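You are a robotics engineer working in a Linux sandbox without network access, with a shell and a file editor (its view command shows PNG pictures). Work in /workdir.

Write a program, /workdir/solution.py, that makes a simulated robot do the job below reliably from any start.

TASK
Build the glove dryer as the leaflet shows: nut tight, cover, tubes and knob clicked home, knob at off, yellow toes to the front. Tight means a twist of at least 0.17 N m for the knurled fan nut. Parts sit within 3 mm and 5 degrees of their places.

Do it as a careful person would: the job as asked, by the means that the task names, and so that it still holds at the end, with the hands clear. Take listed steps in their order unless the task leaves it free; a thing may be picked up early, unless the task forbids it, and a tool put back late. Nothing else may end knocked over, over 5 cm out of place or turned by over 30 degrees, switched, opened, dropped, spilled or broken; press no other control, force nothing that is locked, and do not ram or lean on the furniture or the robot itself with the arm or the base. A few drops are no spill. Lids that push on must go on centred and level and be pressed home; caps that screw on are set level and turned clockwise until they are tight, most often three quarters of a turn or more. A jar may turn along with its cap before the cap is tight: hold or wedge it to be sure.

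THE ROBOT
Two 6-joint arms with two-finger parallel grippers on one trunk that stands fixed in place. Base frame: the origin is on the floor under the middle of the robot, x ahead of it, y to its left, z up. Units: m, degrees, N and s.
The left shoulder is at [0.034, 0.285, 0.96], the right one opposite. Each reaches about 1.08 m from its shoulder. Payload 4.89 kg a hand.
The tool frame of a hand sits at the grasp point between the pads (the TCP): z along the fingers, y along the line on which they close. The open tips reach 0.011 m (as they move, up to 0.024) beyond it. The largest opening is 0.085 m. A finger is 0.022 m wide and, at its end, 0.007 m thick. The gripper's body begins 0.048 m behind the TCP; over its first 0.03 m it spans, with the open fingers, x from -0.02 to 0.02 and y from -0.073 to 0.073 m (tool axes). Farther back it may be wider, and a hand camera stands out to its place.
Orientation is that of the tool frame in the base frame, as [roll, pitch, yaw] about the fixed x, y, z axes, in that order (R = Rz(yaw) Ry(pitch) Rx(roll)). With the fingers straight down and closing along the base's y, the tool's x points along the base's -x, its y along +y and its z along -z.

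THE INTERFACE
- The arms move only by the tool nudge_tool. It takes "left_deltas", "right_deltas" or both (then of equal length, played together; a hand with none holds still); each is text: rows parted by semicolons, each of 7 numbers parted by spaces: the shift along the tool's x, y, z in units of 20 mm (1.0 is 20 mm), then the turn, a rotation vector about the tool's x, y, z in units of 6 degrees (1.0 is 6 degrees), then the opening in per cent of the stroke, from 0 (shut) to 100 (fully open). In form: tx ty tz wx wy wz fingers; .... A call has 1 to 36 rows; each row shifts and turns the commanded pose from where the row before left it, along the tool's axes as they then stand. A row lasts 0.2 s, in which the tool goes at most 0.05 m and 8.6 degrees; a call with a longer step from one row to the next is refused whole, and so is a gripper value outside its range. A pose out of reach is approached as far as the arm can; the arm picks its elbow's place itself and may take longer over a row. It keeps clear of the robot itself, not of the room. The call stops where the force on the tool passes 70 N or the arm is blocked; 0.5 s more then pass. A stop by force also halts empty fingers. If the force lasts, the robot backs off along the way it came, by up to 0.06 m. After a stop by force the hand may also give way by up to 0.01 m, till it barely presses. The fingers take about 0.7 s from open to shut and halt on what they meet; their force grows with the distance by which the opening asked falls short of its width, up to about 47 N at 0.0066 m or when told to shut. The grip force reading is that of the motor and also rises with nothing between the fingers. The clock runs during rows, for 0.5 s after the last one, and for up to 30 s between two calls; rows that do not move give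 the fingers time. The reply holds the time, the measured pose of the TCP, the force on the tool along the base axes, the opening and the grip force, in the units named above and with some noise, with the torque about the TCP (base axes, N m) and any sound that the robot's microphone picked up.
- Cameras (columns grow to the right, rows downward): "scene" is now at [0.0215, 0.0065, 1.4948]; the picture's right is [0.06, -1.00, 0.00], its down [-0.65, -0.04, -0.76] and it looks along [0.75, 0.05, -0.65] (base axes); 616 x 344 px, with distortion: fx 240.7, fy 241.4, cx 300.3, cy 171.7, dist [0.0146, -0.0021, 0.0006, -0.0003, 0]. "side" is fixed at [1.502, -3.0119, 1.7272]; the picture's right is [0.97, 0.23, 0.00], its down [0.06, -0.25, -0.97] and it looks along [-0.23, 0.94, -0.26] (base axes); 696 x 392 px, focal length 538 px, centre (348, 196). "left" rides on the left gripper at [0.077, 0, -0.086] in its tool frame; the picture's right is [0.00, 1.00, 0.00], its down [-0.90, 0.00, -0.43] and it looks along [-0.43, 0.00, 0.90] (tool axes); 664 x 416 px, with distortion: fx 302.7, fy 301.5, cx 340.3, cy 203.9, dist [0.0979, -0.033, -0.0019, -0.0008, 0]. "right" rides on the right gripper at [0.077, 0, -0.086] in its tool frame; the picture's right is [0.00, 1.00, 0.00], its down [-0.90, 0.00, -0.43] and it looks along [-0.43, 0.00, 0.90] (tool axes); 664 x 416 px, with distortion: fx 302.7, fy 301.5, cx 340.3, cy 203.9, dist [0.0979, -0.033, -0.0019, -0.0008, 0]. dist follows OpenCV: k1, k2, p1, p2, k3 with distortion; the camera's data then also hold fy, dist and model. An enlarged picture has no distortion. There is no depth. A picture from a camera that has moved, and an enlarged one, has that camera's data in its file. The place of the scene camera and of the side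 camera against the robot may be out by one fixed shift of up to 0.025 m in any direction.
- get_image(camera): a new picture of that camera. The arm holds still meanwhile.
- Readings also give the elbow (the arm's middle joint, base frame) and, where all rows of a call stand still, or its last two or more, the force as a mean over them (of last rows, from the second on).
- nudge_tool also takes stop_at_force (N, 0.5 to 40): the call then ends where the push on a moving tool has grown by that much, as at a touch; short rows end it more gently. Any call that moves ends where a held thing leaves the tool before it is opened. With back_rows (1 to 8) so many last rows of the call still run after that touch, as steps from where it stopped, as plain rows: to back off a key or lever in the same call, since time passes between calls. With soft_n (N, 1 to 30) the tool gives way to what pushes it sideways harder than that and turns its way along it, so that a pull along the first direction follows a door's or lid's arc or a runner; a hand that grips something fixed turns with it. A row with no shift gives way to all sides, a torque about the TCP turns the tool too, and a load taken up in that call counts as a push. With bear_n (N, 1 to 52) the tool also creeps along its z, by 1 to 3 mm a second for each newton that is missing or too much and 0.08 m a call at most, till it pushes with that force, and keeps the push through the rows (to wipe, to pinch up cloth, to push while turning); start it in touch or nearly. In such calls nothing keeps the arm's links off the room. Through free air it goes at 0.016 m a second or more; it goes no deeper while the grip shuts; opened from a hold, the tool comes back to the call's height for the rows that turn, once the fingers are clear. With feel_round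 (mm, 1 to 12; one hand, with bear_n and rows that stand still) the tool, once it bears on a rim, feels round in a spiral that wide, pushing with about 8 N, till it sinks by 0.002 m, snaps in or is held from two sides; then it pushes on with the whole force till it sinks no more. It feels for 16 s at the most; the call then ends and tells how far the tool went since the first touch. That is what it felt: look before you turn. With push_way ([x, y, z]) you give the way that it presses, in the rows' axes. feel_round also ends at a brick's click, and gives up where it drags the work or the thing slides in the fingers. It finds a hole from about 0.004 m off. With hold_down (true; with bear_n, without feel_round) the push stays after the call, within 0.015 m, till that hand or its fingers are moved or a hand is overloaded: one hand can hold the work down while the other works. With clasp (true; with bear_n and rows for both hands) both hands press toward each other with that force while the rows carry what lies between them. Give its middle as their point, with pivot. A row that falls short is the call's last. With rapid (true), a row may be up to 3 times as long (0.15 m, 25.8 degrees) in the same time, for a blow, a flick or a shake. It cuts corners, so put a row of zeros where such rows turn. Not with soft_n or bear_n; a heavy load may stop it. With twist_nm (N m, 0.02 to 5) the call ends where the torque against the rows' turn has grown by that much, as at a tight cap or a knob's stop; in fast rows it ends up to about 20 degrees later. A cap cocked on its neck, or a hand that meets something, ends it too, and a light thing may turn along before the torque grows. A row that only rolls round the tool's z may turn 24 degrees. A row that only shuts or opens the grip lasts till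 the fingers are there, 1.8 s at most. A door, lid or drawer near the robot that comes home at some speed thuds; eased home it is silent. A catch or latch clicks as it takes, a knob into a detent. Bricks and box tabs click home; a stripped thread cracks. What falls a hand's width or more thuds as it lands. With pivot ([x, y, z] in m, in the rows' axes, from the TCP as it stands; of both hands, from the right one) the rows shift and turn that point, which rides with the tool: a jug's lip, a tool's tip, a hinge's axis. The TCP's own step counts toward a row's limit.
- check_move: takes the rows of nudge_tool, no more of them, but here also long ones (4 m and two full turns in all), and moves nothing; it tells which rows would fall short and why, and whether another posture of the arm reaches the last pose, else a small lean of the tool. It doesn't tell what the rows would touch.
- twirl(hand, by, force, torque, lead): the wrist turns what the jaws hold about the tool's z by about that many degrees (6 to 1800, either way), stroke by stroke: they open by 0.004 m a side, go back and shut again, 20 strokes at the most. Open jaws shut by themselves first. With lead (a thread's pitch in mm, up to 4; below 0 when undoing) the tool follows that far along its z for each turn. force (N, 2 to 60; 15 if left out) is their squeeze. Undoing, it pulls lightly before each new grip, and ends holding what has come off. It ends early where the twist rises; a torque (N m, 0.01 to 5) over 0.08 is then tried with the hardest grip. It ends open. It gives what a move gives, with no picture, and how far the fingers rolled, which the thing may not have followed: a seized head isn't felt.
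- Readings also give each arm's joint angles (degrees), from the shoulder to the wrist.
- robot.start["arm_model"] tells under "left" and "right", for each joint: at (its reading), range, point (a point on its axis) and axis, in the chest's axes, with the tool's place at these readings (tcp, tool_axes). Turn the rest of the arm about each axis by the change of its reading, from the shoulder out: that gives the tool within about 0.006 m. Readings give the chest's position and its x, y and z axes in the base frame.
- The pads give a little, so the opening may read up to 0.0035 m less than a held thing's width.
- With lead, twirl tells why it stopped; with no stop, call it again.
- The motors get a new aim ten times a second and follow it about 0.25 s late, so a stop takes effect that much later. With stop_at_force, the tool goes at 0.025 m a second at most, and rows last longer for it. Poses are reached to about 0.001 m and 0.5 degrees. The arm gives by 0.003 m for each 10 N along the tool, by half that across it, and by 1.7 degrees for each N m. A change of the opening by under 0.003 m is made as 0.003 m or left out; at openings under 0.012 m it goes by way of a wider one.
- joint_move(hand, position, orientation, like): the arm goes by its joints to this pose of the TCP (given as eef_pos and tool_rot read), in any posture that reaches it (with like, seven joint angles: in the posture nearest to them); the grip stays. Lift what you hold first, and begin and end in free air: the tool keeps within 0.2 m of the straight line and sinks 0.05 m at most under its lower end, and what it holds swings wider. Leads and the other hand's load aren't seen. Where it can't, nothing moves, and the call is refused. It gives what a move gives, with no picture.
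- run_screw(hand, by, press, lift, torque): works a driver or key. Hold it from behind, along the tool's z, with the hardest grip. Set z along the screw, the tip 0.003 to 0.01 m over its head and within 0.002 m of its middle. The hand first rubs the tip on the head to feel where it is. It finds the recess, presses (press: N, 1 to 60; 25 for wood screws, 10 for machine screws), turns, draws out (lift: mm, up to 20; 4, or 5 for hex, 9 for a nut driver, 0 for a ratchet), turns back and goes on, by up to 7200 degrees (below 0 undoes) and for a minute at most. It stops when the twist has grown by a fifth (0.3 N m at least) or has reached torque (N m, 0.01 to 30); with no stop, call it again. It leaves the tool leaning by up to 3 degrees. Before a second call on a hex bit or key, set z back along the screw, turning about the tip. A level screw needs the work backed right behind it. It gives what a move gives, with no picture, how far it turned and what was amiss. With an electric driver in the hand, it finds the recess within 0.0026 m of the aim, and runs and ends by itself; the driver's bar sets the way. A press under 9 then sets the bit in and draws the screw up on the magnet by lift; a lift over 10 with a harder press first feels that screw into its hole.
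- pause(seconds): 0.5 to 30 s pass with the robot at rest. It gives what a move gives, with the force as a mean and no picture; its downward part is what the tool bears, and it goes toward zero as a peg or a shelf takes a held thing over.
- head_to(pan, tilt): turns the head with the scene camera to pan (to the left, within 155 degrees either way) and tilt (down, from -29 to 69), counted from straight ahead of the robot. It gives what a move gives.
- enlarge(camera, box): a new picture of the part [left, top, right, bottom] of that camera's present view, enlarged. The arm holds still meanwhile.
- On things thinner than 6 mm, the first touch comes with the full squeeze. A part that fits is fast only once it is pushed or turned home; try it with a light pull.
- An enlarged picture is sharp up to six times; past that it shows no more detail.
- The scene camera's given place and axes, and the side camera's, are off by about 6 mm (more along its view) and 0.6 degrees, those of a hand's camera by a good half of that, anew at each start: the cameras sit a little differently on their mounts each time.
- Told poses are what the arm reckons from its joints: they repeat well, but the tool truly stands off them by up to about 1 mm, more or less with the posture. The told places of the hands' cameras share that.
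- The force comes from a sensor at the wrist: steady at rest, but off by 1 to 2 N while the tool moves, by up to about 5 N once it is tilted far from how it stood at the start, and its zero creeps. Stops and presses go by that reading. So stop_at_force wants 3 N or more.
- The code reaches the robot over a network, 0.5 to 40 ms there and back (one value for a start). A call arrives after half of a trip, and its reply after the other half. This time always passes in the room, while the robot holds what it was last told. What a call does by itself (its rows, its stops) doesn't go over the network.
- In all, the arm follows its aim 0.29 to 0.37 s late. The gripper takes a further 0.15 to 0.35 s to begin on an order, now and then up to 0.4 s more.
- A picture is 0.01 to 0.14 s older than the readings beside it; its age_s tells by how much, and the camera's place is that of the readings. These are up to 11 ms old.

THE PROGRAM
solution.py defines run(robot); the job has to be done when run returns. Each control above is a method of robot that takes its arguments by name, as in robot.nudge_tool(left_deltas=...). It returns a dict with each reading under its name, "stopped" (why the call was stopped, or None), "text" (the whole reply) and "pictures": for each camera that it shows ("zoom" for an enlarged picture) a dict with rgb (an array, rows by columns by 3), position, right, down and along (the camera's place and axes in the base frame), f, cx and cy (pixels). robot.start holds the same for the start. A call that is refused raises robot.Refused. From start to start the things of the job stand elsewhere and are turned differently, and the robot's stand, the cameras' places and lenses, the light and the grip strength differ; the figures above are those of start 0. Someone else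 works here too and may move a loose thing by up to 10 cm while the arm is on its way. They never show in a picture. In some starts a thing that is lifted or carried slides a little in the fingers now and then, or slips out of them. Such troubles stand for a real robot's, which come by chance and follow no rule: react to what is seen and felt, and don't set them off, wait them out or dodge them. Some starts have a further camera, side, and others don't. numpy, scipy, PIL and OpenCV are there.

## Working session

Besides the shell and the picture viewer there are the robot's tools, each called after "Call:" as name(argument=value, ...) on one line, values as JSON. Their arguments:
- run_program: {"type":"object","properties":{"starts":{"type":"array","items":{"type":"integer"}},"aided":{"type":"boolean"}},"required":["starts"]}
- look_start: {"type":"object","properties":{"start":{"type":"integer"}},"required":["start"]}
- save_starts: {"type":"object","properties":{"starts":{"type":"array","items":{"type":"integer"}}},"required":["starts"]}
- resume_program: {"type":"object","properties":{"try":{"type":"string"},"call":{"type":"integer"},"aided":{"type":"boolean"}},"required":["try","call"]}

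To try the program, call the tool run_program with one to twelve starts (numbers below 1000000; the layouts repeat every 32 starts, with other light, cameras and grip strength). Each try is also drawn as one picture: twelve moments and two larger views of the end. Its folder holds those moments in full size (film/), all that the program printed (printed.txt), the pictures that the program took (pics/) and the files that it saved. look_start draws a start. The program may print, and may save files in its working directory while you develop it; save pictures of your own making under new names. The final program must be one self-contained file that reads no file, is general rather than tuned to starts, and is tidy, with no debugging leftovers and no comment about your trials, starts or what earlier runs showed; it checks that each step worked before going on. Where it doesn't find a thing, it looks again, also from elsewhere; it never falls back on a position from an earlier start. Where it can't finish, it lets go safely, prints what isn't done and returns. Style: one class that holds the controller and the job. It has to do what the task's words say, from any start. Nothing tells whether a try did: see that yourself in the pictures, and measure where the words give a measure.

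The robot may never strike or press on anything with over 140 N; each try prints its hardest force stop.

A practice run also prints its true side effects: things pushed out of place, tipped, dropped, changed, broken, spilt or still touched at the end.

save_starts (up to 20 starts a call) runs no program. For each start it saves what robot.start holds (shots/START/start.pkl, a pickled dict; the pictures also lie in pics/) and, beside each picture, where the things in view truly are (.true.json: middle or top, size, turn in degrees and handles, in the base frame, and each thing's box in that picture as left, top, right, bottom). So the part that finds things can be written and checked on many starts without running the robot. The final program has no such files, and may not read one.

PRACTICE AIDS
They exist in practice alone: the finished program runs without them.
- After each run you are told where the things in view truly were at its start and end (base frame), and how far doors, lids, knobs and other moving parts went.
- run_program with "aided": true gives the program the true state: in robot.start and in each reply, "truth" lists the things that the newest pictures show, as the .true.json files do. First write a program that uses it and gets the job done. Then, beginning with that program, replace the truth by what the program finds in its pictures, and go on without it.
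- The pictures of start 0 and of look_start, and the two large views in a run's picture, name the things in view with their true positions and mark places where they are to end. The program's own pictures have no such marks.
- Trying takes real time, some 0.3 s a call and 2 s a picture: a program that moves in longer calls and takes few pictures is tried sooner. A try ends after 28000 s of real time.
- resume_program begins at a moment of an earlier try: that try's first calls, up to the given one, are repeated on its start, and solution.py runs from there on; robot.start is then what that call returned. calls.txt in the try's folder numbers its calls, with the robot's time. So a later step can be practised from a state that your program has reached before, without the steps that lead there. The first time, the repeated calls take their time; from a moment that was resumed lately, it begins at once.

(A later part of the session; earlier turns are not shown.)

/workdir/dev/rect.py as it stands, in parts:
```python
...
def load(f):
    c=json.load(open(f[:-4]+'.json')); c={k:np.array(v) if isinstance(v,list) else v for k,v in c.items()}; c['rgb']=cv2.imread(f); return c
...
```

View /tmp/a.png

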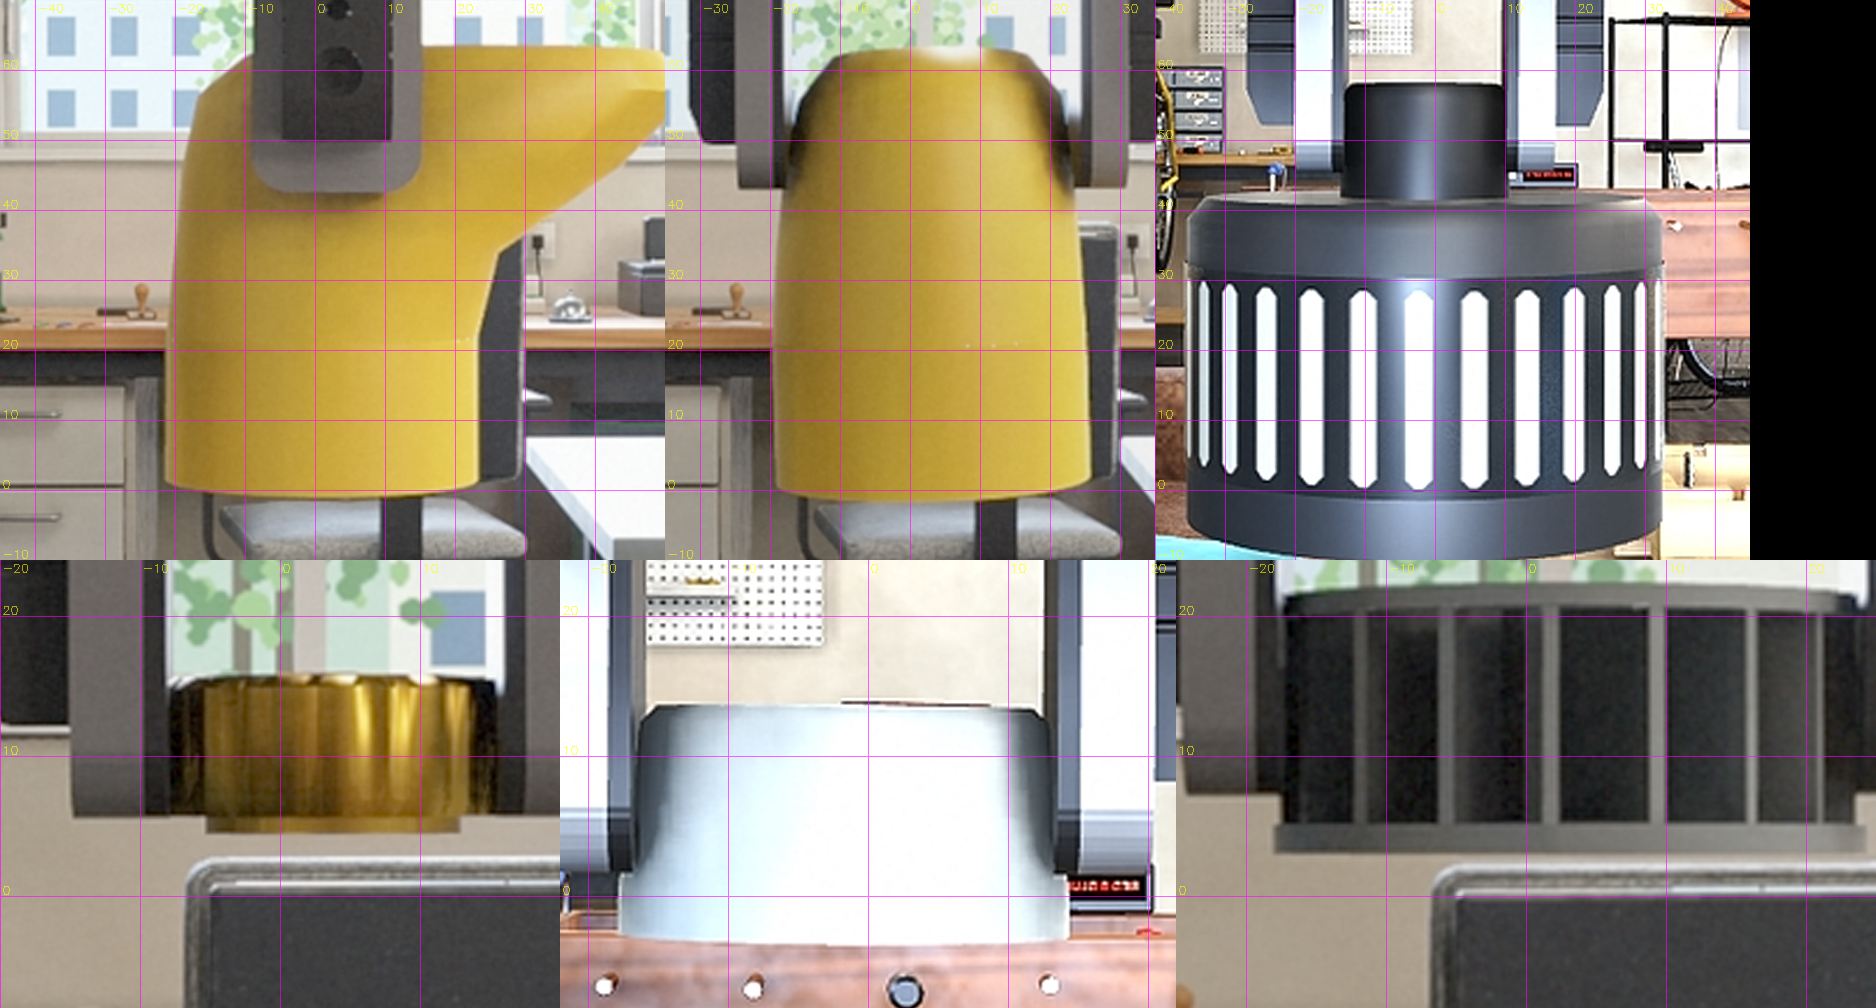

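```bash
mkdir -p /workdir/src && cd /workdir && cat > src/a_geom.py <<'E'
from types import SimpleNamespace as Record

import cv2
import numpy as np
from scipy.spatial.transform import Rotation

MM = 0.001
HANDS = ("left", "right")


# --------------------------------------------------------------------------------------
# Poses: 4 x 4 matrices, angles in degrees. Most functions also take stacks of them.
# --------------------------------------------------------------------------------------

def shift(x=0.0, y=0.0, z=0.0):
    x, y, z = np.broadcast_arrays(x, y, z)
    pose = np.tile(np.eye(4), x.shape + (1, 1))
    pose[..., :3, 3] = np.stack([x, y, z], -1)
    return pose


def turn(axis, degrees):
    angle = np.radians(degrees)
    i, j = {"x": (1, 2), "y": (2, 0), "z": (0, 1)}[axis]
    pose = np.tile(np.eye(4), np.shape(angle) + (1, 1))
    pose[..., i, i] = pose[..., j, j] = np.cos(angle)
    pose[..., j, i] = np.sin(angle)
    pose[..., i, j] = -np.sin(angle)
    return pose


def twist(values):
    """The pose with this shift (m) and rotation vector (degrees)."""
    pose = shift(*values[:3])
    pose[:3, :3] = Rotation.from_rotvec(values[3:6], degrees=True).as_matrix()
    return pose


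def untwist(pose):
    return np.r_[pose[:3, 3], Rotation.from_matrix(pose[:3, :3]).as_rotvec(degrees=True)]


def inverse(pose):
    return np.linalg.inv(pose)


def apply(pose, points):
    """The points (n x 3) moved by a pose, or by each pose of a stack."""
    return np.asarray(points) @ np.swapaxes(pose[..., :3, :3], -1, -2) + pose[..., None, :3, 3]


def norm(vectors):
    return np.linalg.norm(vectors, axis=-1)


def unit(vectors):
    return vectors / np.maximum(norm(vectors), 1e-12)[..., None]


def dot(first, second):
    return (first * second).sum(-1)


def wrap(degrees, period=360.0):
    return (degrees + period / 2) % period - period / 2


def heading(vector):
    return np.degrees(np.arctan2(vector[..., 1], vector[..., 0]))


def lean(pose):
    """The angle between a pose's z axis and the vertical."""
    return np.degrees(np.arccos(np.clip(pose[..., 2, 2], -1, 1)))


def hand_down(yaw=0.0, tilt=0.0):
    """Fingers down, then tipped toward the heading yaw; the camera is on the side facing away."""
    return turn("z", yaw) @ turn("y", 180.0 - np.asarray(tilt, float))


# --------------------------------------------------------------------------------------
# The arms. The left one is the mirror image of the right one.
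# --------------------------------------------------------------------------------------

ARM_ROOT = np.array([0.06, -0.42, 0.96])
UPPER_ARM, FOREARM, WRIST_ASIDE, WRIST_AHEAD, HAND_LENGTH = 0.425, 0.392, 0.134, 0.0998, 0.2422
JOINT_LOW = np.array([-100.0, -60.0, 14.0, -40.0, 22.0, -171.0])
JOINT_HIGH = np.array([100.0, 105.0, 150.0, 265.0, 158.0, 171.0])
MIRROR = np.diag([1.0, -1.0, 1.0, 1.0])
UP = np.array([0.0, 0.0, 1.0])


def as_right_arm(hand, pose):
    return MIRROR @ pose @ MIRROR if hand == "left" else pose


def arm_plane(point, aside):
    """Swing angle and axes of the arm's plane when the point lies so far to the side of it."""
    offset = point - ARM_ROOT
    swing = np.arctan2(offset[..., 1], offset[..., 0]) - np.arcsin(
        np.clip(aside / np.maximum(norm(offset[..., :2]), 1e-6), -1, 1))
    ahead = np.stack([np.cos(swing), np.sin(swing), 0 * swing], -1)
    return swing, ahead, np.cross(UP, ahead)


def solve_arm(hand, pose):
    """Joint angles for tool poses, whether they are usable, and the chain of joint centres."""
    pose = as_right_arm(hand, pose)
    tool_x, tool_z = pose[..., :3, 0], pose[..., :3, 2]
    wrist3 = pose[..., :3, 3] - HAND_LENGTH * tool_z
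    swing, ahead, left = arm_plane(wrist3, WRIST_ASIDE)
    bend = np.arccos(np.clip(dot(tool_z, left), -1, 1))
    pitch = np.arctan2(dot(tool_z, ahead), -tool_z[..., 2])
    link = np.cos(pitch)[..., None] * ahead + np.sin(pitch)[..., None] * UP
    roll = np.arctan2(dot(np.cross(-link, tool_x), tool_z), dot(-link, tool_x))
    wrist2 = wrist3 - WRIST_AHEAD * link
    wrist1 = wrist2 - WRIST_ASIDE * left
    out, high = dot(wrist1 - ARM_ROOT, ahead), wrist1[..., 2] - ARM_ROOT[2]
    cosine = (out ** 2 + high ** 2 - UPPER_ARM ** 2 - FOREARM ** 2) / (2 * UPPER_ARM * FOREARM)
    elbow = np.arccos(np.clip(cosine, -1, 1))
    shoulder = np.arctan2(out, high) - np.arctan2(FOREARM * np.sin(elbow),
                                                  UPPER_ARM + FOREARM * np.cos(elbow))
    joints = np.degrees(np.stack([swing, shoulder, elbow, shoulder + elbow + pitch, bend, roll], -1))
    usable = ((joints > JOINT_LOW) & (joints < JOINT_HIGH)).all(-1)
    middle = ARM_ROOT + UPPER_ARM * (np.sin(shoulder)[..., None] * ahead + np.cos(shoulder)[..., None] * UP)
    chain = np.stack([middle, wrist1, wrist2, wrist3], -2)
    return joints, usable, chain * [1, -1, 1] if hand == "left" else chain


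def blend(hand, start, end, shares):
    """Tool poses on the straight line from start to end, the wrist's joints turning evenly."""
    ends = np.stack([start, end])
    joints = solve_arm(hand, ends)[0]
    wrists = np.stack([joints[:, 3] - joints[:, 1] - joints[:, 2], joints[:, 4], joints[:, 5]], -1)
    values = np.hstack([as_right_arm(hand, ends)[:, :3, 3], wrists])
    x, y, z, pitch, bend, roll = (values[0] + np.outer(shares, values[1] - values[0])).T
    swing = arm_plane(np.stack([x, y, z], -1), WRIST_ASIDE + HAND_LENGTH * np.cos(np.radians(bend)))[0]
    poses = shift(x, y, z) @ hand_down(np.degrees(swing), pitch) @ turn("x", bend - 90) @ turn("z", roll)
    return as_right_arm(hand, poses)
E
cat > /tmp/t.py <<'E'
exec(open('/workdir/src/a_geom.py').read())
import pickle
def P(d,h):
    T=shift(*d[h+'_eef_pos']); T[:3,:3]=Rotation.from_euler('xyz',d[h+'_tool_rot'],degrees=True).as_matrix(); return T
for s in (0,1,2):
    d=pickle.load(open(f'/workdir/shots/{s}/start.pkl','rb'))
    for h in HANDS:
        print(np.round(solve_arm(h,P(d,h))[0],1),d[h+'_joint angles'])
T=shift(0.55,0.1,1.1)@hand_down(-90,50); print(solve_arm('left',T)[0].round(1),'[0.0, 2.4, 0.0, 106.9, 110.0, 40.1, -89.8]')
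T2=shift(0.55,0.,1.05)@hand_down(90,70); print(solve_arm('right',T2)[0].round(1),'[6.7, 17.2, 0.0, 115.4, 150.9, 21.0, -70.8]')
for h in HANDS:
    b=blend(h,T,T2,np.array([0,.5,1])); print(abs(b[0]-T).max(),abs(b[2]-T2).max())
E
python3 /tmp/t.py
```

```text
[ 11.1  11.9  96.1 107.9  90.1  10.9] [11.0, 11.8, 0.0, 96.2, 107.9, 90.1, 10.9]
[11.8  2.4 93.8 96.3 90.  12. ] [11.8, 2.4, 0.0, 93.9, 96.3, 90.0, 12.0]
[-2.   0.9 98.4 99.3 90.  -2. ] [-2.0, 0.8, 0.0, 98.5, 99.3, 90.0, -2.0]
[  9.1  13.7  86.9 100.6  90.    9.1] [9.2, 13.7, 0.0, 86.9, 100.6, 90.0, 9.2]
[15.7  6.8 91.7 98.5 89.9 15.7] [15.7, 6.8, 0.0, 91.7, 98.6, 89.9, 15.8]
[ -9.7   4.8 102.7 107.5  90.   -9.7] [-9.7, 4.8, 0.0, 102.8, 107.5, 90.0, -9.7]
[ 1.000e-01  2.700e+00  1.065e+02  1.093e+02  4.000e+01 -8.990e+01] [0.0, 2.4, 0.0, 106.9, 110.0, 40.1, -89.8]
[  6.7  17.  115.3 150.1  21.  -71.1] [6.7, 17.2, 0.0, 115.4, 150.9, 21.0, -70.8]
2.4936362446948883e-16 4.268510727165828e-16
4.3841191784094426e-16 1.9844317232536557e-16
```

```bash
cd /workdir && cat > dev/lib1.py <<'E'
import time, os, pickle
_al=unit(np.array([-0.43,0,0.90]))
MOUNT=np.eye(4); MOUNT[:3,:3]=np.stack([[0,1,0],np.cross(_al,[0,1,0]),_al],-1); MOUNT[:3,3]=[0.077,0,-0.086]
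def tip(w): return 0.011+np.sqrt(0.0575**2-(w/2-0.0055)**2)-0.044
def sight(target,az,el,roll,dist,up=10):
    return shift(*target)@hand_down(az,90-el)@turn('z',90+roll)@shift(0,0,-dist)@turn('x',-up)@inverse(MOUNT)
class Dev:
    def __init__(s,robot):
        s.r=robot; s.last=robot.start; s.grip={'left':100,'right':100}; s.views=[]
        s.cmd={h:s.pose(h) for h in HANDS}; s.t0=time.time()
    def pose(s,h):
        T=shift(*s.last[h+'_eef_pos']); T[:3,:3]=Rotation.from_euler('xyz',s.last[h+'_tool_rot'],degrees=True).as_matrix(); return T
    def call(s,name,**k):
        t=time.time(); r=getattr(s.r,name)(**k)
        if 'left_eef_pos' in r: s.last=r
        s.dt=time.time()-t
        return r
    def path(s,h,T,v,w,n=None):
        for m in ([n] if n else range(1,200)):
            P=blend(h,s.cmd[h],T,np.linspace(0,1,m+1))
            rows=[untwist(inverse(a)@b) for a,b in zip(P,P[1:])]
            if n or (max(norm(r[:3]) for r in rows)<=v and max(norm(r[3:]) for r in rows)<=w): return rows
    def text(s,h,rows):
        return ';'.join(' '.join('%.5f'%x for x in list(r[:3]/0.02)+list(r[3:]/6)+[s.grip[h]]) for r in rows)
    def go(s,v=0.048,w=8.4,quiet=False,opts={},**goal):
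        if opts.get('rapid'): v*=3; w*=3
        n=max(len(s.path(h,T,v,w)) for h,T in goal.items())
        rows={h:s.path(h,T,v,w,n) for h,T in goal.items()}
        t=s.last['t']
        for i in range(0,n,36):
            r=s.call('nudge_tool',**{h+'_deltas':s.text(h,rows[h][i:i+36]) for h in goal},**opts)
            if r['stopped']: break
        for h,T in goal.items():
            e=untwist(inverse(T)@s.pose(h)); s.cmd[h]=s.pose(h) if r['stopped'] else T
            if not quiet or r['stopped']: print('go',h,T[:3,3].round(4),'n',n,'err',(e[:3]*1000).round(1),e[3:].round(2),'t %.1f +%.1f real %.1f'%(r['t'],r['t']-t,s.dt),r['stopped'],'q4',s.last[h+'_joint angles'][3],'F',s.last[h+'_contact_force'])
        return r
    def fingers(s,h,w,n=1):
        s.grip[h]=float(np.clip(w/0.085*100,0,100)); t=s.last['t']
        r=s.call('nudge_tool',**{h+'_deltas':s.text(h,[np.zeros(6)]*n)})
        print('fingers',h,round(w,4),r[h+'_grip_width'],r[h+'_grasp_force'],'+%.1f'%(r['t']-t),'F',r[h+'_contact_force'],r['stopped'])
        return r
    def box(s,h,box,tag=''):
        r=s.call('enlarge',camera=h,box=[int(round(b)) for b in box]); p=dict(r['pictures']['zoom'])
        p.update(hand=h,tag=tag,tool=s.pose(h),width=s.last[h+'_grip_width'],box=box,truth=r.get('truth')); s.views.append(p); return p
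    def zoom(s,h,point,k,tag=''):
        x,y,z=apply(inverse(s.pose(h)@MOUNT),[point])[0]; W,H=664,416
        u=np.clip(340.3+302.7*x/z,W/2/k,W-W/2/k); v=np.clip(203.9+301.5*y/z,H/2/k,H-H/2/k)
        return s.box(h,(u-W/2/k,v-H/2/k,u+W/2/k,v+H/2/k),tag)
    def save(s):
        pickle.dump(s.views,open('views.pkl','wb')); print('real total %.0f sim %.0f'%(time.time()-s.t0,s.last['t']))
def thing(robot,name,k=0):
    return [t for t in robot.start['truth'] if t['name']==name][k]
E
cat > dev/e4.py <<'E'
def run(robot):
    d=Dev(robot)
    for x,tilt in ((0.50,0),(0.67,0),(0.82,12)):
        d.go(left=shift(x,0.25,1.12)@hand_down(0,tilt),right=shift(x,-0.25,1.12)@hand_down(0,tilt))
        for h in HANDS:
            for b in ((0,0,400,250),(264,0,664,250)): d.box(h,b,'survey')
    B=np.array(thing(robot,'glove dryer base')['centre'])+[0,0,0.025]
    for h,o,sg in (('right','left',1),('left','right',-1)):
        d.go(**{o:shift(0.5,0.42*sg,1.12)@hand_down()},opts=dict(rapid=True))
        az0=heading(B-[0.06,-0.42*sg,0])
        for daz,els,roll,dist in ((0,range(80,20,-5),-60,0.33),(-30,range(60,20,-5),0,0.33),(25,range(42,20,-5),20,0.33),(0,range(80,20,-5),70,0.3)):
            for el in els:
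                T=sight(B,az0+daz,el,roll,dist,14)
                if solve_arm(h,T)[1] and T[2,3]>0.95: break
            else:
                print('no view'); continue
            print('el',el)
            d.go(**{h:T},opts=dict(rapid=True)); d.call('pause',seconds=0.5); print('   after pause',(untwist(inverse(T)@d.pose(h))*[1e3,1e3,1e3,1,1,1]).round(2)); d.zoom(h,B,1.7,'base')
    d.save()
E
cat > dev/mk.sh <<'E'
#!/bin/bash
cd /workdir; cat src/a_geom.py dev/lib1.py dev/$1.py > solution.py
E
dev/mk.sh e4
```

```text
(no output)
```

Call:
run_program(starts=[0,2,6,29], aided=true)

```text
start 0: the program ran to its end; ended at 29 s after 41 calls; force stops 0; side effects: none; picture: runs/008_start0/film.png
truly, at the start (base frame, m): glove dryer base middle [0.881, -0.188, 0.787], turned -90.0 degrees; fan middle [0.661, 0.283, 0.749], turned -28.0 degrees; air filter middle [0.728, 0.401, 0.759], turned 95.0 degrees; scent cartridge middle [0.857, 0.11, 0.76], turned -65.0 degrees; seal collar middle [0.646, 0.467, 0.746], turned -117.0 degrees; boot nozzle middle [0.748, 0.219, 0.77], turned 150.0 degrees; seal collar middle [0.918, 0.093, 0.746], turned 14.0 degrees; boot nozzle middle [0.814, -0.444, 0.77], turned 122.0 degrees; seal collar middle [0.748, 0.113, 0.746], turned 139.0 degrees; glove nozzle middle [0.837, 0.019, 0.781], turned 79.0 degrees; seal collar middle [0.815, 0.326, 0.746], turned -125.0 degrees; glove nozzle middle [0.72, -0.428, 0.781], turned -69.0 degrees; knurled fan nut middle [0.713, -0.015, 0.745], turned 147.0 degrees; fan cover middle [0.73, -0.287, 0.77], turned -179.0 degrees; timer knob middle [0.733, -0.19, 0.748], turned -44.0 degrees; long air tube middle [0.988, 0.259, 0.758], turned -174.0 degrees
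truly, at the end (base frame, m): glove dryer base middle [0.881, -0.188, 0.787], turned -90.0 degrees; fan middle [0.661, 0.283, 0.749], turned -28.0 degrees; air filter middle [0.728, 0.401, 0.759], turned 95.0 degrees; scent cartridge middle [0.857, 0.11, 0.76], turned -65.0 degrees; seal collar middle [0.646, 0.467, 0.746], turned -117.0 degrees; boot nozzle middle [0.748, 0.219, 0.77], turned 150.0 degrees; seal collar middle [0.918, 0.093, 0.746], turned 14.0 degrees; boot nozzle middle [0.814, -0.444, 0.77], turned 122.0 degrees; seal collar middle [0.748, 0.113, 0.746], turned 139.0 degrees; glove nozzle middle [0.837, 0.019, 0.781], turned 79.0 degrees; seal collar middle [0.815, 0.326, 0.746], turned -125.0 degrees; glove nozzle middle [0.72, -0.428, 0.781], turned -69.0 degrees; knurled fan nut middle [0.713, -0.015, 0.745], turned 147.0 degrees; fan cover middle [0.73, -0.287, 0.77], turned -179.0 degrees; timer knob middle [0.733, -0.19, 0.748], turned -44.0 degrees; long air tube middle [0.988, 0.259, 0.758], turned -174.0 degrees
.25 1.12] n 4 err [0.3 0.1 0.1] [ 0.  -0.1  0.2] t 1.5 +1.5 real 1.0 None q4 98.5 F [-0.2, 0.6, -0.4]
go right [ 0.5  -0.25  1.12] n 4 err [ 0.3 -0.3  0.4] [-0.1 -0.   0.2] t 1.5 +1.5 real 1.0 None q4 98.5 F [-0.1, 0.3, -0.7]
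go left [0.67 0.25 1.12] n 4 err [ 0.4  0.7 -0.9] [-0.1  0.  -0.3] t 3.2 +1.7 real 1.0 None q4 73.0 F [-0.7, 0.3, -0.4]
go right [ 0.67 -0.25  1.12] n 4 err [ 0.1  0.8 -0.2] [-0.   0.1  0.2] t 3.2 +1.7 real 1.0 None q4 73.0 F [-1.1, -0.5, 0.4]
go left [0.82 0.25 1.12] n 4 err [ 0.3  0.5 -0.6] [-0. -0.  0.] t 4.9 +1.7 real 1.0 None q4 55.1 F [-0.1, 1.0, -0.1]
go right [ 0.82 -0.25  1.12] n 4 err [ 0.3 -0.2  0. ] [-0.06  0.1   0.2 ] t 4.9 +1.7 real 1.0 None q4 55.0 F [-1.1, 0.3, 0.1]
go left [0.5  0.42 1.12] n 3 err [ 0.9 -0.4  0.1] [-0.1 -0.4 -0.1] t 6.5 +1.6 real 1.2 None q4 102.7 F [-0.4, 0.6, -0.1]
el 80
go right [ 0.8564 -0.1425  1.0439] n 4 err [-0.5  0.2 -0.5] [ 0.11  0.06 -0.09] t 8.0 +1.5 real 1.0 None q4 32.3 F [-0.2, -0.3, 0.0]
   after pause [-0.38  0.31  0.01  0.08 -0.01  0.12]
el 60
go right [ 0.8183 -0.1721  1.0406] n 4 err [0.9 0.5 0.2] [-0.17  0.06  0.08] t 10.6 +1.6 real 1.0 None q4 65.9 F [0.2, 0.2, 0.5]
   after pause [ 0.7   0.64 -0.23 -0.14  0.16 -0.11]
el 42
go right [ 0.7921 -0.291   1.0068] n 2 err [-0.7  0.8  0.1] [-0.13  0.16 -0.2 ] t 12.7 +1.1 real 0.8 None q4 92.7 F [0.3, 0.1, 0.2]
   after pause [ 0.18  0.44  0.52 -0.08  0.33 -0.06]
el 80
go right [ 0.8813 -0.2448  1.0128] n 4 err [0.6 0.3 0.6] [ 0.1  -0.06 -0.12] t 15.5 +1.7 real 1.1 None q4 41.7 F [-0.6, -0.4, -0.3]
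   after pause [ 0.52  0.12  0.56 -0.   -0.06 -0.12]
go right [ 0.5  -0.42  1.12] n 4 err [1.1 0.6 0.3] [-0.2 -0.1 -0.1] t 18.2 +1.6 real 1.0 None q4 102.4 F [-0.1, -0.6, 0.7]
el 60
go left [ 0.8387 -0.0939  1.026 ] n 5 err [0.9 0.1 0.3] [-0.32 -0.1   0.23] t 20.1 +1.9 real 1.2 None q4 36.8 F [-0.1, -0.9, 1.2]
   after pause [-0.03  0.43 -0.16 -0.02 -0.23  0.19]
el 55
go left [ 0.8474 -0.1106  1.0341] n 4 err [ 0.2  0.4 -0.4] [0.17 0.06 0.16] t 22.7 +1.5 real 0.9 None q4 15.4 F [0.2, -1.0, 0.5]
   after pause [ 0.24  0.44 -0.55  0.09  0.06 -0.02]
el 42
go left [ 0.7452 -0.1806  1.0068] n 2 err [-0.3 -0.3 -0.9] [-0.07  0.09  0.04] t 25.1 +1.4 real 0.9 None q4 54.5 F [0.2, 0.0, -0.3]
   after pause [-0.16  0.48  0.01 -0.12  0.11 -0.04]
el 65
go left [ 0.7949 -0.1923  1.002 ] n 4 err [ 0.7  0.3 -1.1] [-0.09 -0.03  0.14] t 27.6 +1.5 real 1.0 None q4 20.2 F [-0.4, 0.8, -0.5]
   after pause [ 0.57  0.21 -0.55 -0.18 -0.08  0.01]
real total 35 sim 29

start 2: the program ran to its end; ended at 30 s after 41 calls; force stops 0; side effects: none; picture: runs/008_start2/film.png
truly, at the start (base frame, m): glove dryer base middle [0.88, -0.215, 0.787], turned -45.0 degrees; fan middle [0.758, -0.366, 0.749], turned 126.0 degrees; air filter middle [0.457, 0.017, 0.759], turned 114.0 degrees; scent cartridge middle [0.688, -0.042, 0.76], turned 47.0 degrees; seal collar middle [0.587, 0.32, 0.746], turned 72.0 degrees; boot nozzle middle [0.419, 0.138, 0.77], turned 30.0 degrees; seal collar middle [0.75, 0.07, 0.746], turned -121.0 degrees; boot nozzle middle [0.998, -0.423, 0.77], turned 0.0 degrees; seal collar middle [0.555, -0.142, 0.746], turned -116.0 degrees; glove nozzle middle [0.865, 0.028, 0.781], turned 140.0 degrees; seal collar middle [0.6, 0.013, 0.746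], turned -166.0 degrees; glove nozzle middle [0.912, -0.518, 0.781], turned -178.0 degrees; knurled fan nut middle [0.653, -0.302, 0.745], turned -121.0 degrees; fan cover middle [0.85, -0.429, 0.77], turned -142.0 degrees; timer knob middle [0.73, -0.284, 0.748], turned 13.0 degrees; long air tube middle [0.617, 0.218, 0.81], turned -119.0 degrees
truly, at the end (base frame, m): glove dryer base middle [0.88, -0.215, 0.787], turned -45.0 degrees; fan middle [0.758, -0.366, 0.749], turned 126.0 degrees; air filter middle [0.457, 0.017, 0.759], turned 114.0 degrees; scent cartridge middle [0.688, -0.042, 0.76], turned 47.0 degrees; seal collar middle [0.587, 0.32, 0.746], turned 72.0 degrees; boot nozzle middle [0.419, 0.138, 0.77], turned 30.0 degrees; seal collar middle [0.75, 0.07, 0.746], turned -121.0 degrees; boot nozzle middle [0.998, -0.423, 0.77], turned 0.0 degrees; seal collar middle [0.555, -0.142, 0.746], turned -116.0 degrees; glove nozzle middle [0.865, 0.028, 0.781], turned 140.0 degrees; seal collar middle [0.6, 0.013, 0.746], turned -166.0 degrees; glove nozzle middle [0.912, -0.518, 0.781], turned -178.0 degrees; knurled fan nut middle [0.653, -0.302, 0.745], turned -121.0 degrees; fan cover middle [0.85, -0.429, 0.77], turned -142.0 degrees; timer knob middle [0.73, -0.284, 0.748], turned 13.0 degrees; long air tube middle [0.617, 0.218, 0.81], turned -119.0 degrees
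 [0.5  0.25 1.12] n 4 err [ 0.3 -0.1  0.2] [-0.1 -0.2 -0. ] t 1.7 +1.7 real 1.2 None q4 98.5 F [1.5, -0.7, 0.0]
go right [ 0.5  -0.25  1.12] n 4 err [ 0.6 -0.3  0.1] [ 0.1  0.  -0. ] t 1.7 +1.7 real 1.2 None q4 98.5 F [-0.2, -0.3, 0.8]
go left [0.67 0.25 1.12] n 4 err [ 0.5 -0.1 -0.4] [-0.2  0.   0. ] t 3.2 +1.5 real 1.0 None q4 73.1 F [1.2, 0.0, 0.6]
go right [ 0.67 -0.25  1.12] n 4 err [ 0.4  0.2 -0.3] [-0.   0.1 -0. ] t 3.2 +1.5 real 1.0 None q4 73.1 F [-0.7, -0.3, 0.4]
go left [0.82 0.25 1.12] n 4 err [-0.1  0.   0. ] [-0.1  0.1  0. ] t 4.7 +1.5 real 0.9 None q4 54.8 F [-0.1, -0.2, 0.4]
go right [ 0.82 -0.25  1.12] n 4 err [ 0.5 -0.3 -0.3] [-0.   0.2 -0. ] t 4.7 +1.5 real 0.9 None q4 54.8 F [1.3, -0.6, 1.1]
go left [0.5  0.42 1.12] n 3 err [-0.6 -0.1  0.2] [-0.   0.1  0.1] t 6.8 +2.1 real 1.4 None q4 102.2 F [1.1, -0.5, 0.2]
el 80
go right [ 0.8568 -0.1688  1.0439] n 3 err [-0.4  0.4  0.1] [0.09 0.18 0.05] t 8.1 +1.3 real 1.2 None q4 35.9 F [0.6, -0.1, 0.4]
   after pause [-0.37  0.21  0.02  0.06  0.12  0.26]
el 60
go right [ 0.8178 -0.1972  1.0406] n 4 err [-0.  -0.3  0.2] [-0.06 -0.04  0.13] t 10.6 +1.5 real 1.1 None q4 67.8 F [1.0, -0.7, 0.8]
   after pause [ 0.01  0.03  0.42 -0.02  0.06 -0.06]
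el 42
go right [ 0.788  -0.3152  1.0068] n 2 err [0.2 0.3 0.2] [ 0.02 -0.05  0.13] t 12.9 +1.3 real 0.9 None q4 94.4 F [0.3, -0.7, 0.5]
   after pause [ 0.58  0.24  0.31 -0.08 -0.05  0.13]
el 80
go right [ 0.8786 -0.2718  1.0128] n 4 err [ 0.8 -0.3  0. ] [-0.12  0.01  0.05] t 15.7 +1.8 real 1.2 None q4 45.1 F [-0.4, 0.0, 0.0]
   after pause [ 0.72 -0.43  0.19 -0.11 -0.07 -0.06]
go right [ 0.5  -0.42  1.12] n 3 err [-0.2  0.4  0.5] [-0.   0.  -0.1] t 18.9 +2.2 real 1.4 None q4 102.4 F [-0.5, 0.1, -0.1]
el 60
go left [ 0.8398 -0.12    1.026 ] n 5 err [-0.  -0.3 -0.4] [-0.13 -0.06  0.07] t 21.7 +2.8 real 2.0 None q4 29.1 F [-0.1, 0.8, -1.2]
   after pause [-0.05 -0.26 -0.39 -0.13 -0.06  0.07]
el 50
go left [ 0.8408 -0.1193  1.0259] n 4 err [0.4 0.4 0.3] [0.12 0.26 0.04] t 25.0 +2.3 real 1.4 None q4 29.6 F [0.9, 0.8, -1.7]
   after pause [0.39 0.38 0.23 0.12 0.26 0.04]
el 42
go left [ 0.7444 -0.2047  1.0068] n 2 err [ 0.3 -0.1 -0.5] [ 0.11 -0.1  -0.05] t 27.2 +1.2 real 0.8 None q4 50.2 F [1.0, 0.6, 0.1]
   after pause [ 0.3   0.06 -0.32  0.11 -0.1  -0.05]
el 60
go left [ 0.7809 -0.2075  0.9955] n 3 err [-0.  -0.3  0.3] [ 0.12 -0.03  0.  ] t 29.5 +1.3 real 0.8 None q4 33.0 F [0.8, 0.4, 0.9]
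   after pause [-0.03 -0.33  0.34  0.13 -0.07 -0.13]
real total 36 sim 30

start 6: the program ran to its end; ended at 31 s after 41 calls; force stops 0; side effects: none; picture: runs/008_start6/film.png
truly, at the start (base frame, m): glove dryer base middle [0.887, -0.176, 0.787], turned 74.0 degrees; fan middle [0.66, 0.034, 0.749], turned -130.0 degrees; air filter middle [0.745, 0.413, 0.759], turned -6.0 degrees; scent cartridge middle [0.713, -0.251, 0.76], turned 22.0 degrees; seal collar middle [0.651, 0.279, 0.746], turned -99.0 degrees; boot nozzle middle [1.006, 0.42, 0.77], turned -155.0 degrees; seal collar middle [0.879, 0.128, 0.746], turned 1.0 degrees; boot nozzle middle [0.891, -0.448, 0.77], turned 164.0 degrees; seal collar middle [0.679, 0.19, 0.746], turned -147.0 degrees; glove nozzle middle [0.684, 0.111, 0.781], turned 94.0 degrees; seal collar middle [1.0, 0.181, 0.746], turned -84.0 degrees; glove nozzle middle [0.693, -0.445, 0.781], turned -59.0 degrees; knurled fan nut middle [0.71, -0.038, 0.745], turned -178.0 degrees; fan cover middle [0.69, -0.325, 0.77], turned -111.0 degrees; timer knob middle [0.718, -0.18, 0.748], turned -85.0 degrees; long air tube middle [0.867, 0.343, 0.758], turned -108.0 degrees
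truly, at the end (base frame, m): glove dryer base middle [0.887, -0.176, 0.787], turned 74.0 degrees; fan middle [0.66, 0.034, 0.749], turned -130.0 degrees; air filter middle [0.745, 0.413, 0.759], turned -6.0 degrees; scent cartridge middle [0.713, -0.251, 0.76], turned 22.0 degrees; seal collar middle [0.651, 0.279, 0.746], turned -99.0 degrees; boot nozzle middle [1.006, 0.42, 0.77], turned -155.0 degrees; seal collar middle [0.879, 0.128, 0.746], turned 1.0 degrees; boot nozzle middle [0.891, -0.448, 0.77], turned 164.0 degrees; seal collar middle [0.679, 0.19, 0.746], turned -147.0 degrees; glove nozzle middle [0.684, 0.111, 0.781], turned 94.0 degrees; seal collar middle [1.0, 0.181, 0.746], turned -84.0 degrees; glove nozzle middle [0.693, -0.445, 0.781], turned -59.0 degrees; knurled fan nut middle [0.71, -0.038, 0.745], turned -178.0 degrees; fan cover middle [0.69, -0.325, 0.77], turned -111.0 degrees; timer knob middle [0.718, -0.18, 0.748], turned -85.0 degrees; long air tube middle [0.867, 0.343, 0.758], turned -108.0 degrees
0.25 1.12] n 6 err [ 0.2 -0.1  0.1] [ 0.  0. -0.] t 1.9 +1.9 real 1.2 None q4 98.5 F [-0.5, 0.1, -0.8]
go right [ 0.5  -0.25  1.12] n 6 err [ 0.  -0.1 -0.2] [-0.1  0.  -0. ] t 1.9 +1.9 real 1.2 None q4 98.4 F [0.3, -0.1, -0.4]
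go left [0.67 0.25 1.12] n 4 err [ 1.5 -0.3 -0.4] [ 0.  0. -0.] t 4.3 +2.4 real 1.5 None q4 73.3 F [-0.1, -0.5, -0.6]
go right [ 0.67 -0.25  1.12] n 4 err [ 0.5  0.4 -1. ] [-0.1  0.  -0. ] t 4.3 +2.4 real 1.5 None q4 73.1 F [0.6, 0.3, -0.5]
go left [0.82 0.25 1.12] n 4 err [ 1.1 -0.3  0.2] [-0. -0.  0.] t 6.0 +1.7 real 1.1 None q4 55.4 F [-0.3, 1.0, -0.8]
go right [ 0.82 -0.25  1.12] n 4 err [0.5 0.4 0.1] [-0.1  0.1  0. ] t 6.0 +1.7 real 1.1 None q4 55.1 F [0.7, -0.5, -1.3]
go left [0.5  0.42 1.12] n 3 err [-0.7  0.   0.4] [-0.2  0.1 -0.1] t 8.3 +2.3 real 1.4 None q4 102.2 F [0.0, 0.4, 0.1]
el 80
go right [ 0.8619 -0.1308  1.0439] n 4 err [-0.1 -0.1 -0.2] [ 0.01  0.15 -0.15] t 10.7 +2.4 real 1.5 None q4 27.4 F [0.0, -0.7, -0.9]
   after pause [-0.12 -0.14 -0.3   0.01  0.15 -0.15]
el 60
go right [ 0.8241 -0.1608  1.0406] n 4 err [ 0.4 -0.4  0.6] [-0.19 -0.14  0.04] t 13.2 +1.5 real 1.0 None q4 64.0 F [1.0, -0.5, -1.3]
   after pause [ 0.1  -0.29  0.28 -0.15 -0.04 -0.15]
el 42
go right [ 0.7993 -0.28    1.0068] n 2 err [ 0.3 -0.6 -0. ] [ 0.01  0.   -0.02] t 15.4 +1.2 real 0.8 None q4 91.3 F [1.1, 0.2, 0.4]
   after pause [-0.25 -0.06  0.15  0.01  0.1   0.01]
el 80
go right [ 0.8879 -0.2328  1.0128] n 4 err [ 1.   0.1 -0. ] [ 0.36 -0.2   0.12] t 17.9 +1.5 real 0.9 None q4 38.1 F [0.0, 0.4, 0.4]
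   after pause [ 0.4  -0.88 -0.04  0.28 -0.18  0.02]
go right [ 0.5  -0.42  1.12] n 4 err [ 0.6 -0.4 -0.2] [-0.2 -0.4 -0.2] t 20.4 +1.5 real 0.9 None q4 102.5 F [0.3, -0.7, 0.1]
el 60
go left [ 0.8435 -0.0825  1.026 ] n 5 err [ 1.3 -0.9  0.1] [-0.41  0.01  0.23] t 22.1 +1.7 real 1.1 None q4 37.1 F [-0.6, 0.9, 0.5]
   after pause [-0.38 -0.1   0.45  0.07 -0.16  0.09]
el 55
go left [ 0.8524 -0.099   1.0341] n 4 err [0.  0.3 0.1] [-0.13  0.06 -0.07] t 24.6 +1.5 real 0.9 None q4 18.1 F [-1.1, 0.7, -0.3]
   after pause [ 0.06  0.39 -0.04 -0.13  0.06 -0.07]
el 42
go left [ 0.7511 -0.1704  1.0068] n 2 err [-0.3  0.5  1.1] [ 0.01 -0.05  0.12] t 27.0 +1.4 real 1.0 None q4 55.1 F [-0.4, 1.4, -0.8]
   after pause [-0.66  0.75  1.07  0.01 -0.14  0.09]
el 65
go left [ 0.801  -0.1815  1.002 ] n 4 err [0.3 0.3 0.2] [ 0.02 -0.11 -0.17] t 29.6 +1.6 real 1.1 None q4 21.4 F [-0.6, 1.0, -0.8]
   after pause [ 0.34  0.26  0.33  0.02 -0.02 -0.13]
real total 35 sim 31

start 29: the program ran to its end; ended at 32 s after 41 calls; force stops 0; side effects: none; picture: runs/008_start29/film.png
truly, at the start (base frame, m): glove dryer base middle [0.937, -0.21, 0.787], turned 177.0 degrees; fan middle [0.832, 0.026, 0.749], turned 108.0 degrees; air filter middle [0.654, 0.143, 0.759], turned 103.0 degrees; scent cartridge middle [0.725, -0.253, 0.76], turned 4.0 degrees; seal collar middle [0.685, 0.415, 0.746], turned -81.0 degrees; boot nozzle middle [0.818, 0.367, 0.77], turned -58.0 degrees; seal collar middle [1.009, 0.341, 0.746], turned -161.0 degrees; boot nozzle middle [0.667, -0.432, 0.77], turned 15.0 degrees; seal collar middle [0.958, 0.424, 0.746], turned 155.0 degrees; glove nozzle middle [0.756, 0.202, 0.781], turned -74.0 degrees; seal collar middle [0.659,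 0.287, 0.746], turned -38.0 degrees; glove nozzle middle [0.848, -0.411, 0.781], turned 92.0 degrees; knurled fan nut middle [0.72, 0.06, 0.745], turned 47.0 degrees; fan cover middle [0.672, -0.324, 0.77], turned -175.0 degrees; timer knob middle [0.721, -0.055, 0.748], turned -77.0 degrees; long air tube middle [0.968, 0.185, 0.758], turned -95.0 degrees
truly, at the end (base frame, m): glove dryer base middle [0.937, -0.21, 0.787], turned 177.0 degrees; fan middle [0.832, 0.026, 0.749], turned 108.0 degrees; air filter middle [0.654, 0.143, 0.759], turned 103.0 degrees; scent cartridge middle [0.725, -0.253, 0.76], turned 4.0 degrees; seal collar middle [0.685, 0.415, 0.746], turned -81.0 degrees; boot nozzle middle [0.818, 0.367, 0.77], turned -58.0 degrees; seal collar middle [1.009, 0.341, 0.746], turned -161.0 degrees; boot nozzle middle [0.667, -0.432, 0.77], turned 15.0 degrees; seal collar middle [0.958, 0.424, 0.746], turned 155.0 degrees; glove nozzle middle [0.756, 0.202, 0.781], turned -74.0 degrees; seal collar middle [0.659, 0.287, 0.746], turned -38.0 degrees; glove nozzle middle [0.848, -0.411, 0.781], turned 92.0 degrees; knurled fan nut middle [0.72, 0.06, 0.745], turned 47.0 degrees; fan cover middle [0.672, -0.324, 0.77], turned -175.0 degrees; timer knob middle [0.721, -0.055, 0.748], turned -77.0 degrees; long air tube middle [0.968, 0.185, 0.758], turned -95.0 degrees
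 [0.5  0.25 1.12] n 3 err [0.2 0.2 0.2] [ 0.  0. -0.] t 2.1 +2.1 real 1.4 None q4 98.4 F [-0.2, 0.4, 0.3]
go right [ 0.5  -0.25  1.12] n 3 err [-0.8  0.  -0.6] [ 0.  0. -0.] t 2.1 +2.1 real 1.4 None q4 98.2 F [-0.3, -0.2, -0.2]
go left [0.67 0.25 1.12] n 4 err [ 0.8  0.4 -1. ] [ 0.  0. -0.] t 4.5 +2.4 real 1.5 None q4 73.2 F [-0.5, 0.0, -1.0]
go right [ 0.67 -0.25  1.12] n 4 err [ 0.2 -0.1 -0.8] [ 0.  0. -0.] t 4.5 +2.4 real 1.5 None q4 73.1 F [-0.4, 0.1, 0.1]
go left [0.82 0.25 1.12] n 4 err [-0.   0.8 -0.6] [ 0.1  0.2 -0. ] t 6.1 +1.6 real 1.1 None q4 54.8 F [-0.6, -1.1, 0.0]
go right [ 0.82 -0.25  1.12] n 4 err [0.3 0.5 0.4] [ 0.2  0.2 -0. ] t 6.1 +1.6 real 1.1 None q4 54.9 F [0.0, 0.0, 0.2]
go left [0.5  0.42 1.12] n 3 err [-0.6  0.6  0. ] [0.2 0.1 0.2] t 8.4 +2.3 real 1.5 None q4 102.1 F [-0.6, 0.4, 0.3]
el 75
go right [ 0.8946 -0.1683  1.042 ] n 3 err [ 0.   0.7 -0.7] [-0.28  0.17 -0.12] t 9.6 +1.2 real 0.9 None q4 30.2 F [-0.5, 0.7, 0.3]
   after pause [-0.12  0.75 -0.36 -0.19  0.12  0.1 ]
el 60
go right [ 0.8749 -0.1916  1.0406] n 4 err [ 0.7 -0.4 -0.1] [0.08 0.06 0.25] t 12.1 +1.5 real 1.0 None q4 53.1 F [0.2, 0.3, 0.3]
   after pause [ 0.94 -0.35 -0.63  0.12  0.06  0.06]
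el 42
go right [ 0.844  -0.3093  1.0068] n 2 err [ 0.3  1.7 -0.2] [ 0.21 -0.05 -0.19] t 14.1 +1.0 real 0.7 None q4 84.0 F [-0.6, 0.9, 0.2]
   after pause [ 0.47  0.98 -0.39  0.06  0.16 -0.21]
el 80
go right [ 0.935  -0.2668  1.0128] n 4 err [ 0.3 -0.8  0.5] [ 0.07 -0.09  0.06] t 16.9 +1.8 real 1.1 None q4 16.9 F [-0.8, -0.4, 0.0]
   after pause [ 0.44 -0.9  -0.03  0.07 -0.09  0.06]
go right [ 0.5  -0.42  1.12] n 4 err [-0.8  0.8  1.2] [ 0.1 -0.  -0.1] t 20.5 +2.6 real 1.7 None q4 102.3 F [-0.4, 0.0, -0.3]
el 55
go left [ 0.8785 -0.1059  1.0174] n 5 err [-1.   0.6 -1.6] [-0.2  -0.01  0.12] t 23.1 +2.6 real 1.6 None q4 28.6 F [-1.3, -1.2, 0.9]
   after pause [-1.04  0.55 -1.71 -0.2  -0.01  0.12]
el 45
go left [ 0.8869 -0.0991  1.0161] n 4 err [ 0.7  0.9 -2.2] [ 0.16 -0.14  0.09] t 25.6 +1.5 real 1.0 None q4 25.5 F [-1.9, -1.6, 0.0]
   after pause [ 0.51  0.92 -2.06  0.25 -0.04 -0.08]
el 42
go left [ 0.8011 -0.2046  1.0068] n 2 err [-0.1  1.8 -1.9] [ 0.04  0.13 -0.1 ] t 27.8 +1.2 real 0.8 None q4 33.8 F [-0.9, -2.9, 0.8]
   after pause [-0.37  2.19 -1.18  0.04  0.22 -0.07]
el 55
go left [ 0.825  -0.1969  0.9875] n 3 err [-0.2  0.4 -0.8] [-0.27  0.09  0.09] t 30.9 +2.1 real 1.3 None q4 29.9 F [-1.6, -2.5, 0.9]
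   after pause [-0.31  0.43 -0.74 -0.27  0.09  0.09]
real total 37 sim 32
```

```bash
cd /workdir; ls runs; tail -qn1 runs/0{08,09,10,11}*/printed.txt; cut -c1-170 runs/008*/printed.txt | head -24
```

```text
003_start1
004_start0
005_start0
006_start0
007_start0
008_start0
008_start2
008_start29
008_start6
real total 35 sim 29
real total 36 sim 30
real total 37 sim 32
real total 35 sim 31
go left [0.5  0.25 1.12] n 4 err [0.3 0.1 0.1] [ 0.  -0.1  0.2] t 1.5 +1.5 real 1.0 None q4 98.5 F [-0.2, 0.6, -0.4]
go right [ 0.5  -0.25  1.12] n 4 err [ 0.3 -0.3  0.4] [-0.1 -0.   0.2] t 1.5 +1.5 real 1.0 None q4 98.5 F [-0.1, 0.3, -0.7]
go left [0.67 0.25 1.12] n 4 err [ 0.4  0.7 -0.9] [-0.1  0.  -0.3] t 3.2 +1.7 real 1.0 None q4 73.0 F [-0.7, 0.3, -0.4]
go right [ 0.67 -0.25  1.12] n 4 err [ 0.1  0.8 -0.2] [-0.   0.1  0.2] t 3.2 +1.7 real 1.0 None q4 73.0 F [-1.1, -0.5, 0.4]
go left [0.82 0.25 1.12] n 4 err [ 0.3  0.5 -0.6] [-0. -0.  0.] t 4.9 +1.7 real 1.0 None q4 55.1 F [-0.1, 1.0, -0.1]
go right [ 0.82 -0.25  1.12] n 4 err [ 0.3 -0.2  0. ] [-0.06  0.1   0.2 ] t 4.9 +1.7 real 1.0 None q4 55.0 F [-1.1, 0.3, 0.1]
go left [0.5  0.42 1.12] n 3 err [ 0.9 -0.4  0.1] [-0.1 -0.4 -0.1] t 6.5 +1.6 real 1.2 None q4 102.7 F [-0.4, 0.6, -0.1]
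el 80
go right [ 0.8564 -0.1425  1.0439] n 4 err [-0.5  0.2 -0.5] [ 0.11  0.06 -0.09] t 8.0 +1.5 real 1.0 None q4 32.3 F [-0.2, -0.3, 0.0]
   after pause [-0.38  0.31  0.01  0.08 -0.01  0.12]
el 60
go right [ 0.8183 -0.1721  1.0406] n 4 err [0.9 0.5 0.2] [-0.17  0.06  0.08] t 10.6 +1.6 real 1.0 None q4 65.9 F [0.2, 0.2, 0.5]
   after pause [ 0.7   0.64 -0.23 -0.14  0.16 -0.11]
el 42
go right [ 0.7921 -0.291   1.0068] n 2 err [-0.7  0.8  0.1] [-0.13  0.16 -0.2 ] t 12.7 +1.1 real 0.8 None q4 92.7 F [0.3, 0.1, 0.2]
   after pause [ 0.18  0.44  0.52 -0.08  0.33 -0.06]
el 80
go right [ 0.8813 -0.2448  1.0128] n 4 err [0.6 0.3 0.6] [ 0.1  -0.06 -0.12] t 15.5 +1.7 real 1.1 None q4 41.7 F [-0.6, -0.4, -0.3]
   after pause [ 0.52  0.12  0.56 -0.   -0.06 -0.12]
go right [ 0.5  -0.42  1.12] n 4 err [1.1 0.6 0.3] [-0.2 -0.1 -0.1] t 18.2 +1.6 real 1.0 None q4 102.4 F [-0.1, -0.6, 0.7]
el 60
go left [ 0.8387 -0.0939  1.026 ] n 5 err [0.9 0.1 0.3] [-0.32 -0.1   0.23] t 20.1 +1.9 real 1.2 None q4 36.8 F [-0.1, -0.9, 1.2]
   after pause [-0.03  0.43 -0.16 -0.02 -0.23  0.19]
el 55tail: cannot open 'runs/009*/printed.txt' for reading: No such file or directory
tail: cannot open 'runs/010*/printed.txt' for reading: No such file or directory
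tail: cannot open 'runs/011*/printed.txt' for reading: No such file or directory
```

```bash
cd /workdir
cat > /tmp/v.py <<'E'
import pickle,cv2,numpy as np
rows=[]
for s in (0,2,6,29):
    V=pickle.load(open(f'/workdir/runs/008_start{s}/views.pkl','rb'))
    S=[v for v in V if v['tag']=='survey']
    t=[cv2.resize(v['rgb'][::-1,::-1,::-1],(320,200),interpolation=cv2.INTER_AREA) for v in S]
    blk=np.vstack([np.hstack([t[4*k+1],t[4*k],t[4*k+3],t[4*k+2]]) for k in (2,1,0)])
    rows.append(cv2.resize(blk,None,fx=.75,fy=.75,interpolation=cv2.INTER_AREA))
cv2.imwrite('/tmp/a.png',np.vstack([np.hstack(rows[:2]),np.hstack(rows[2:])]))
E
python3 /tmp/v.py
```

```text
(no output)
```

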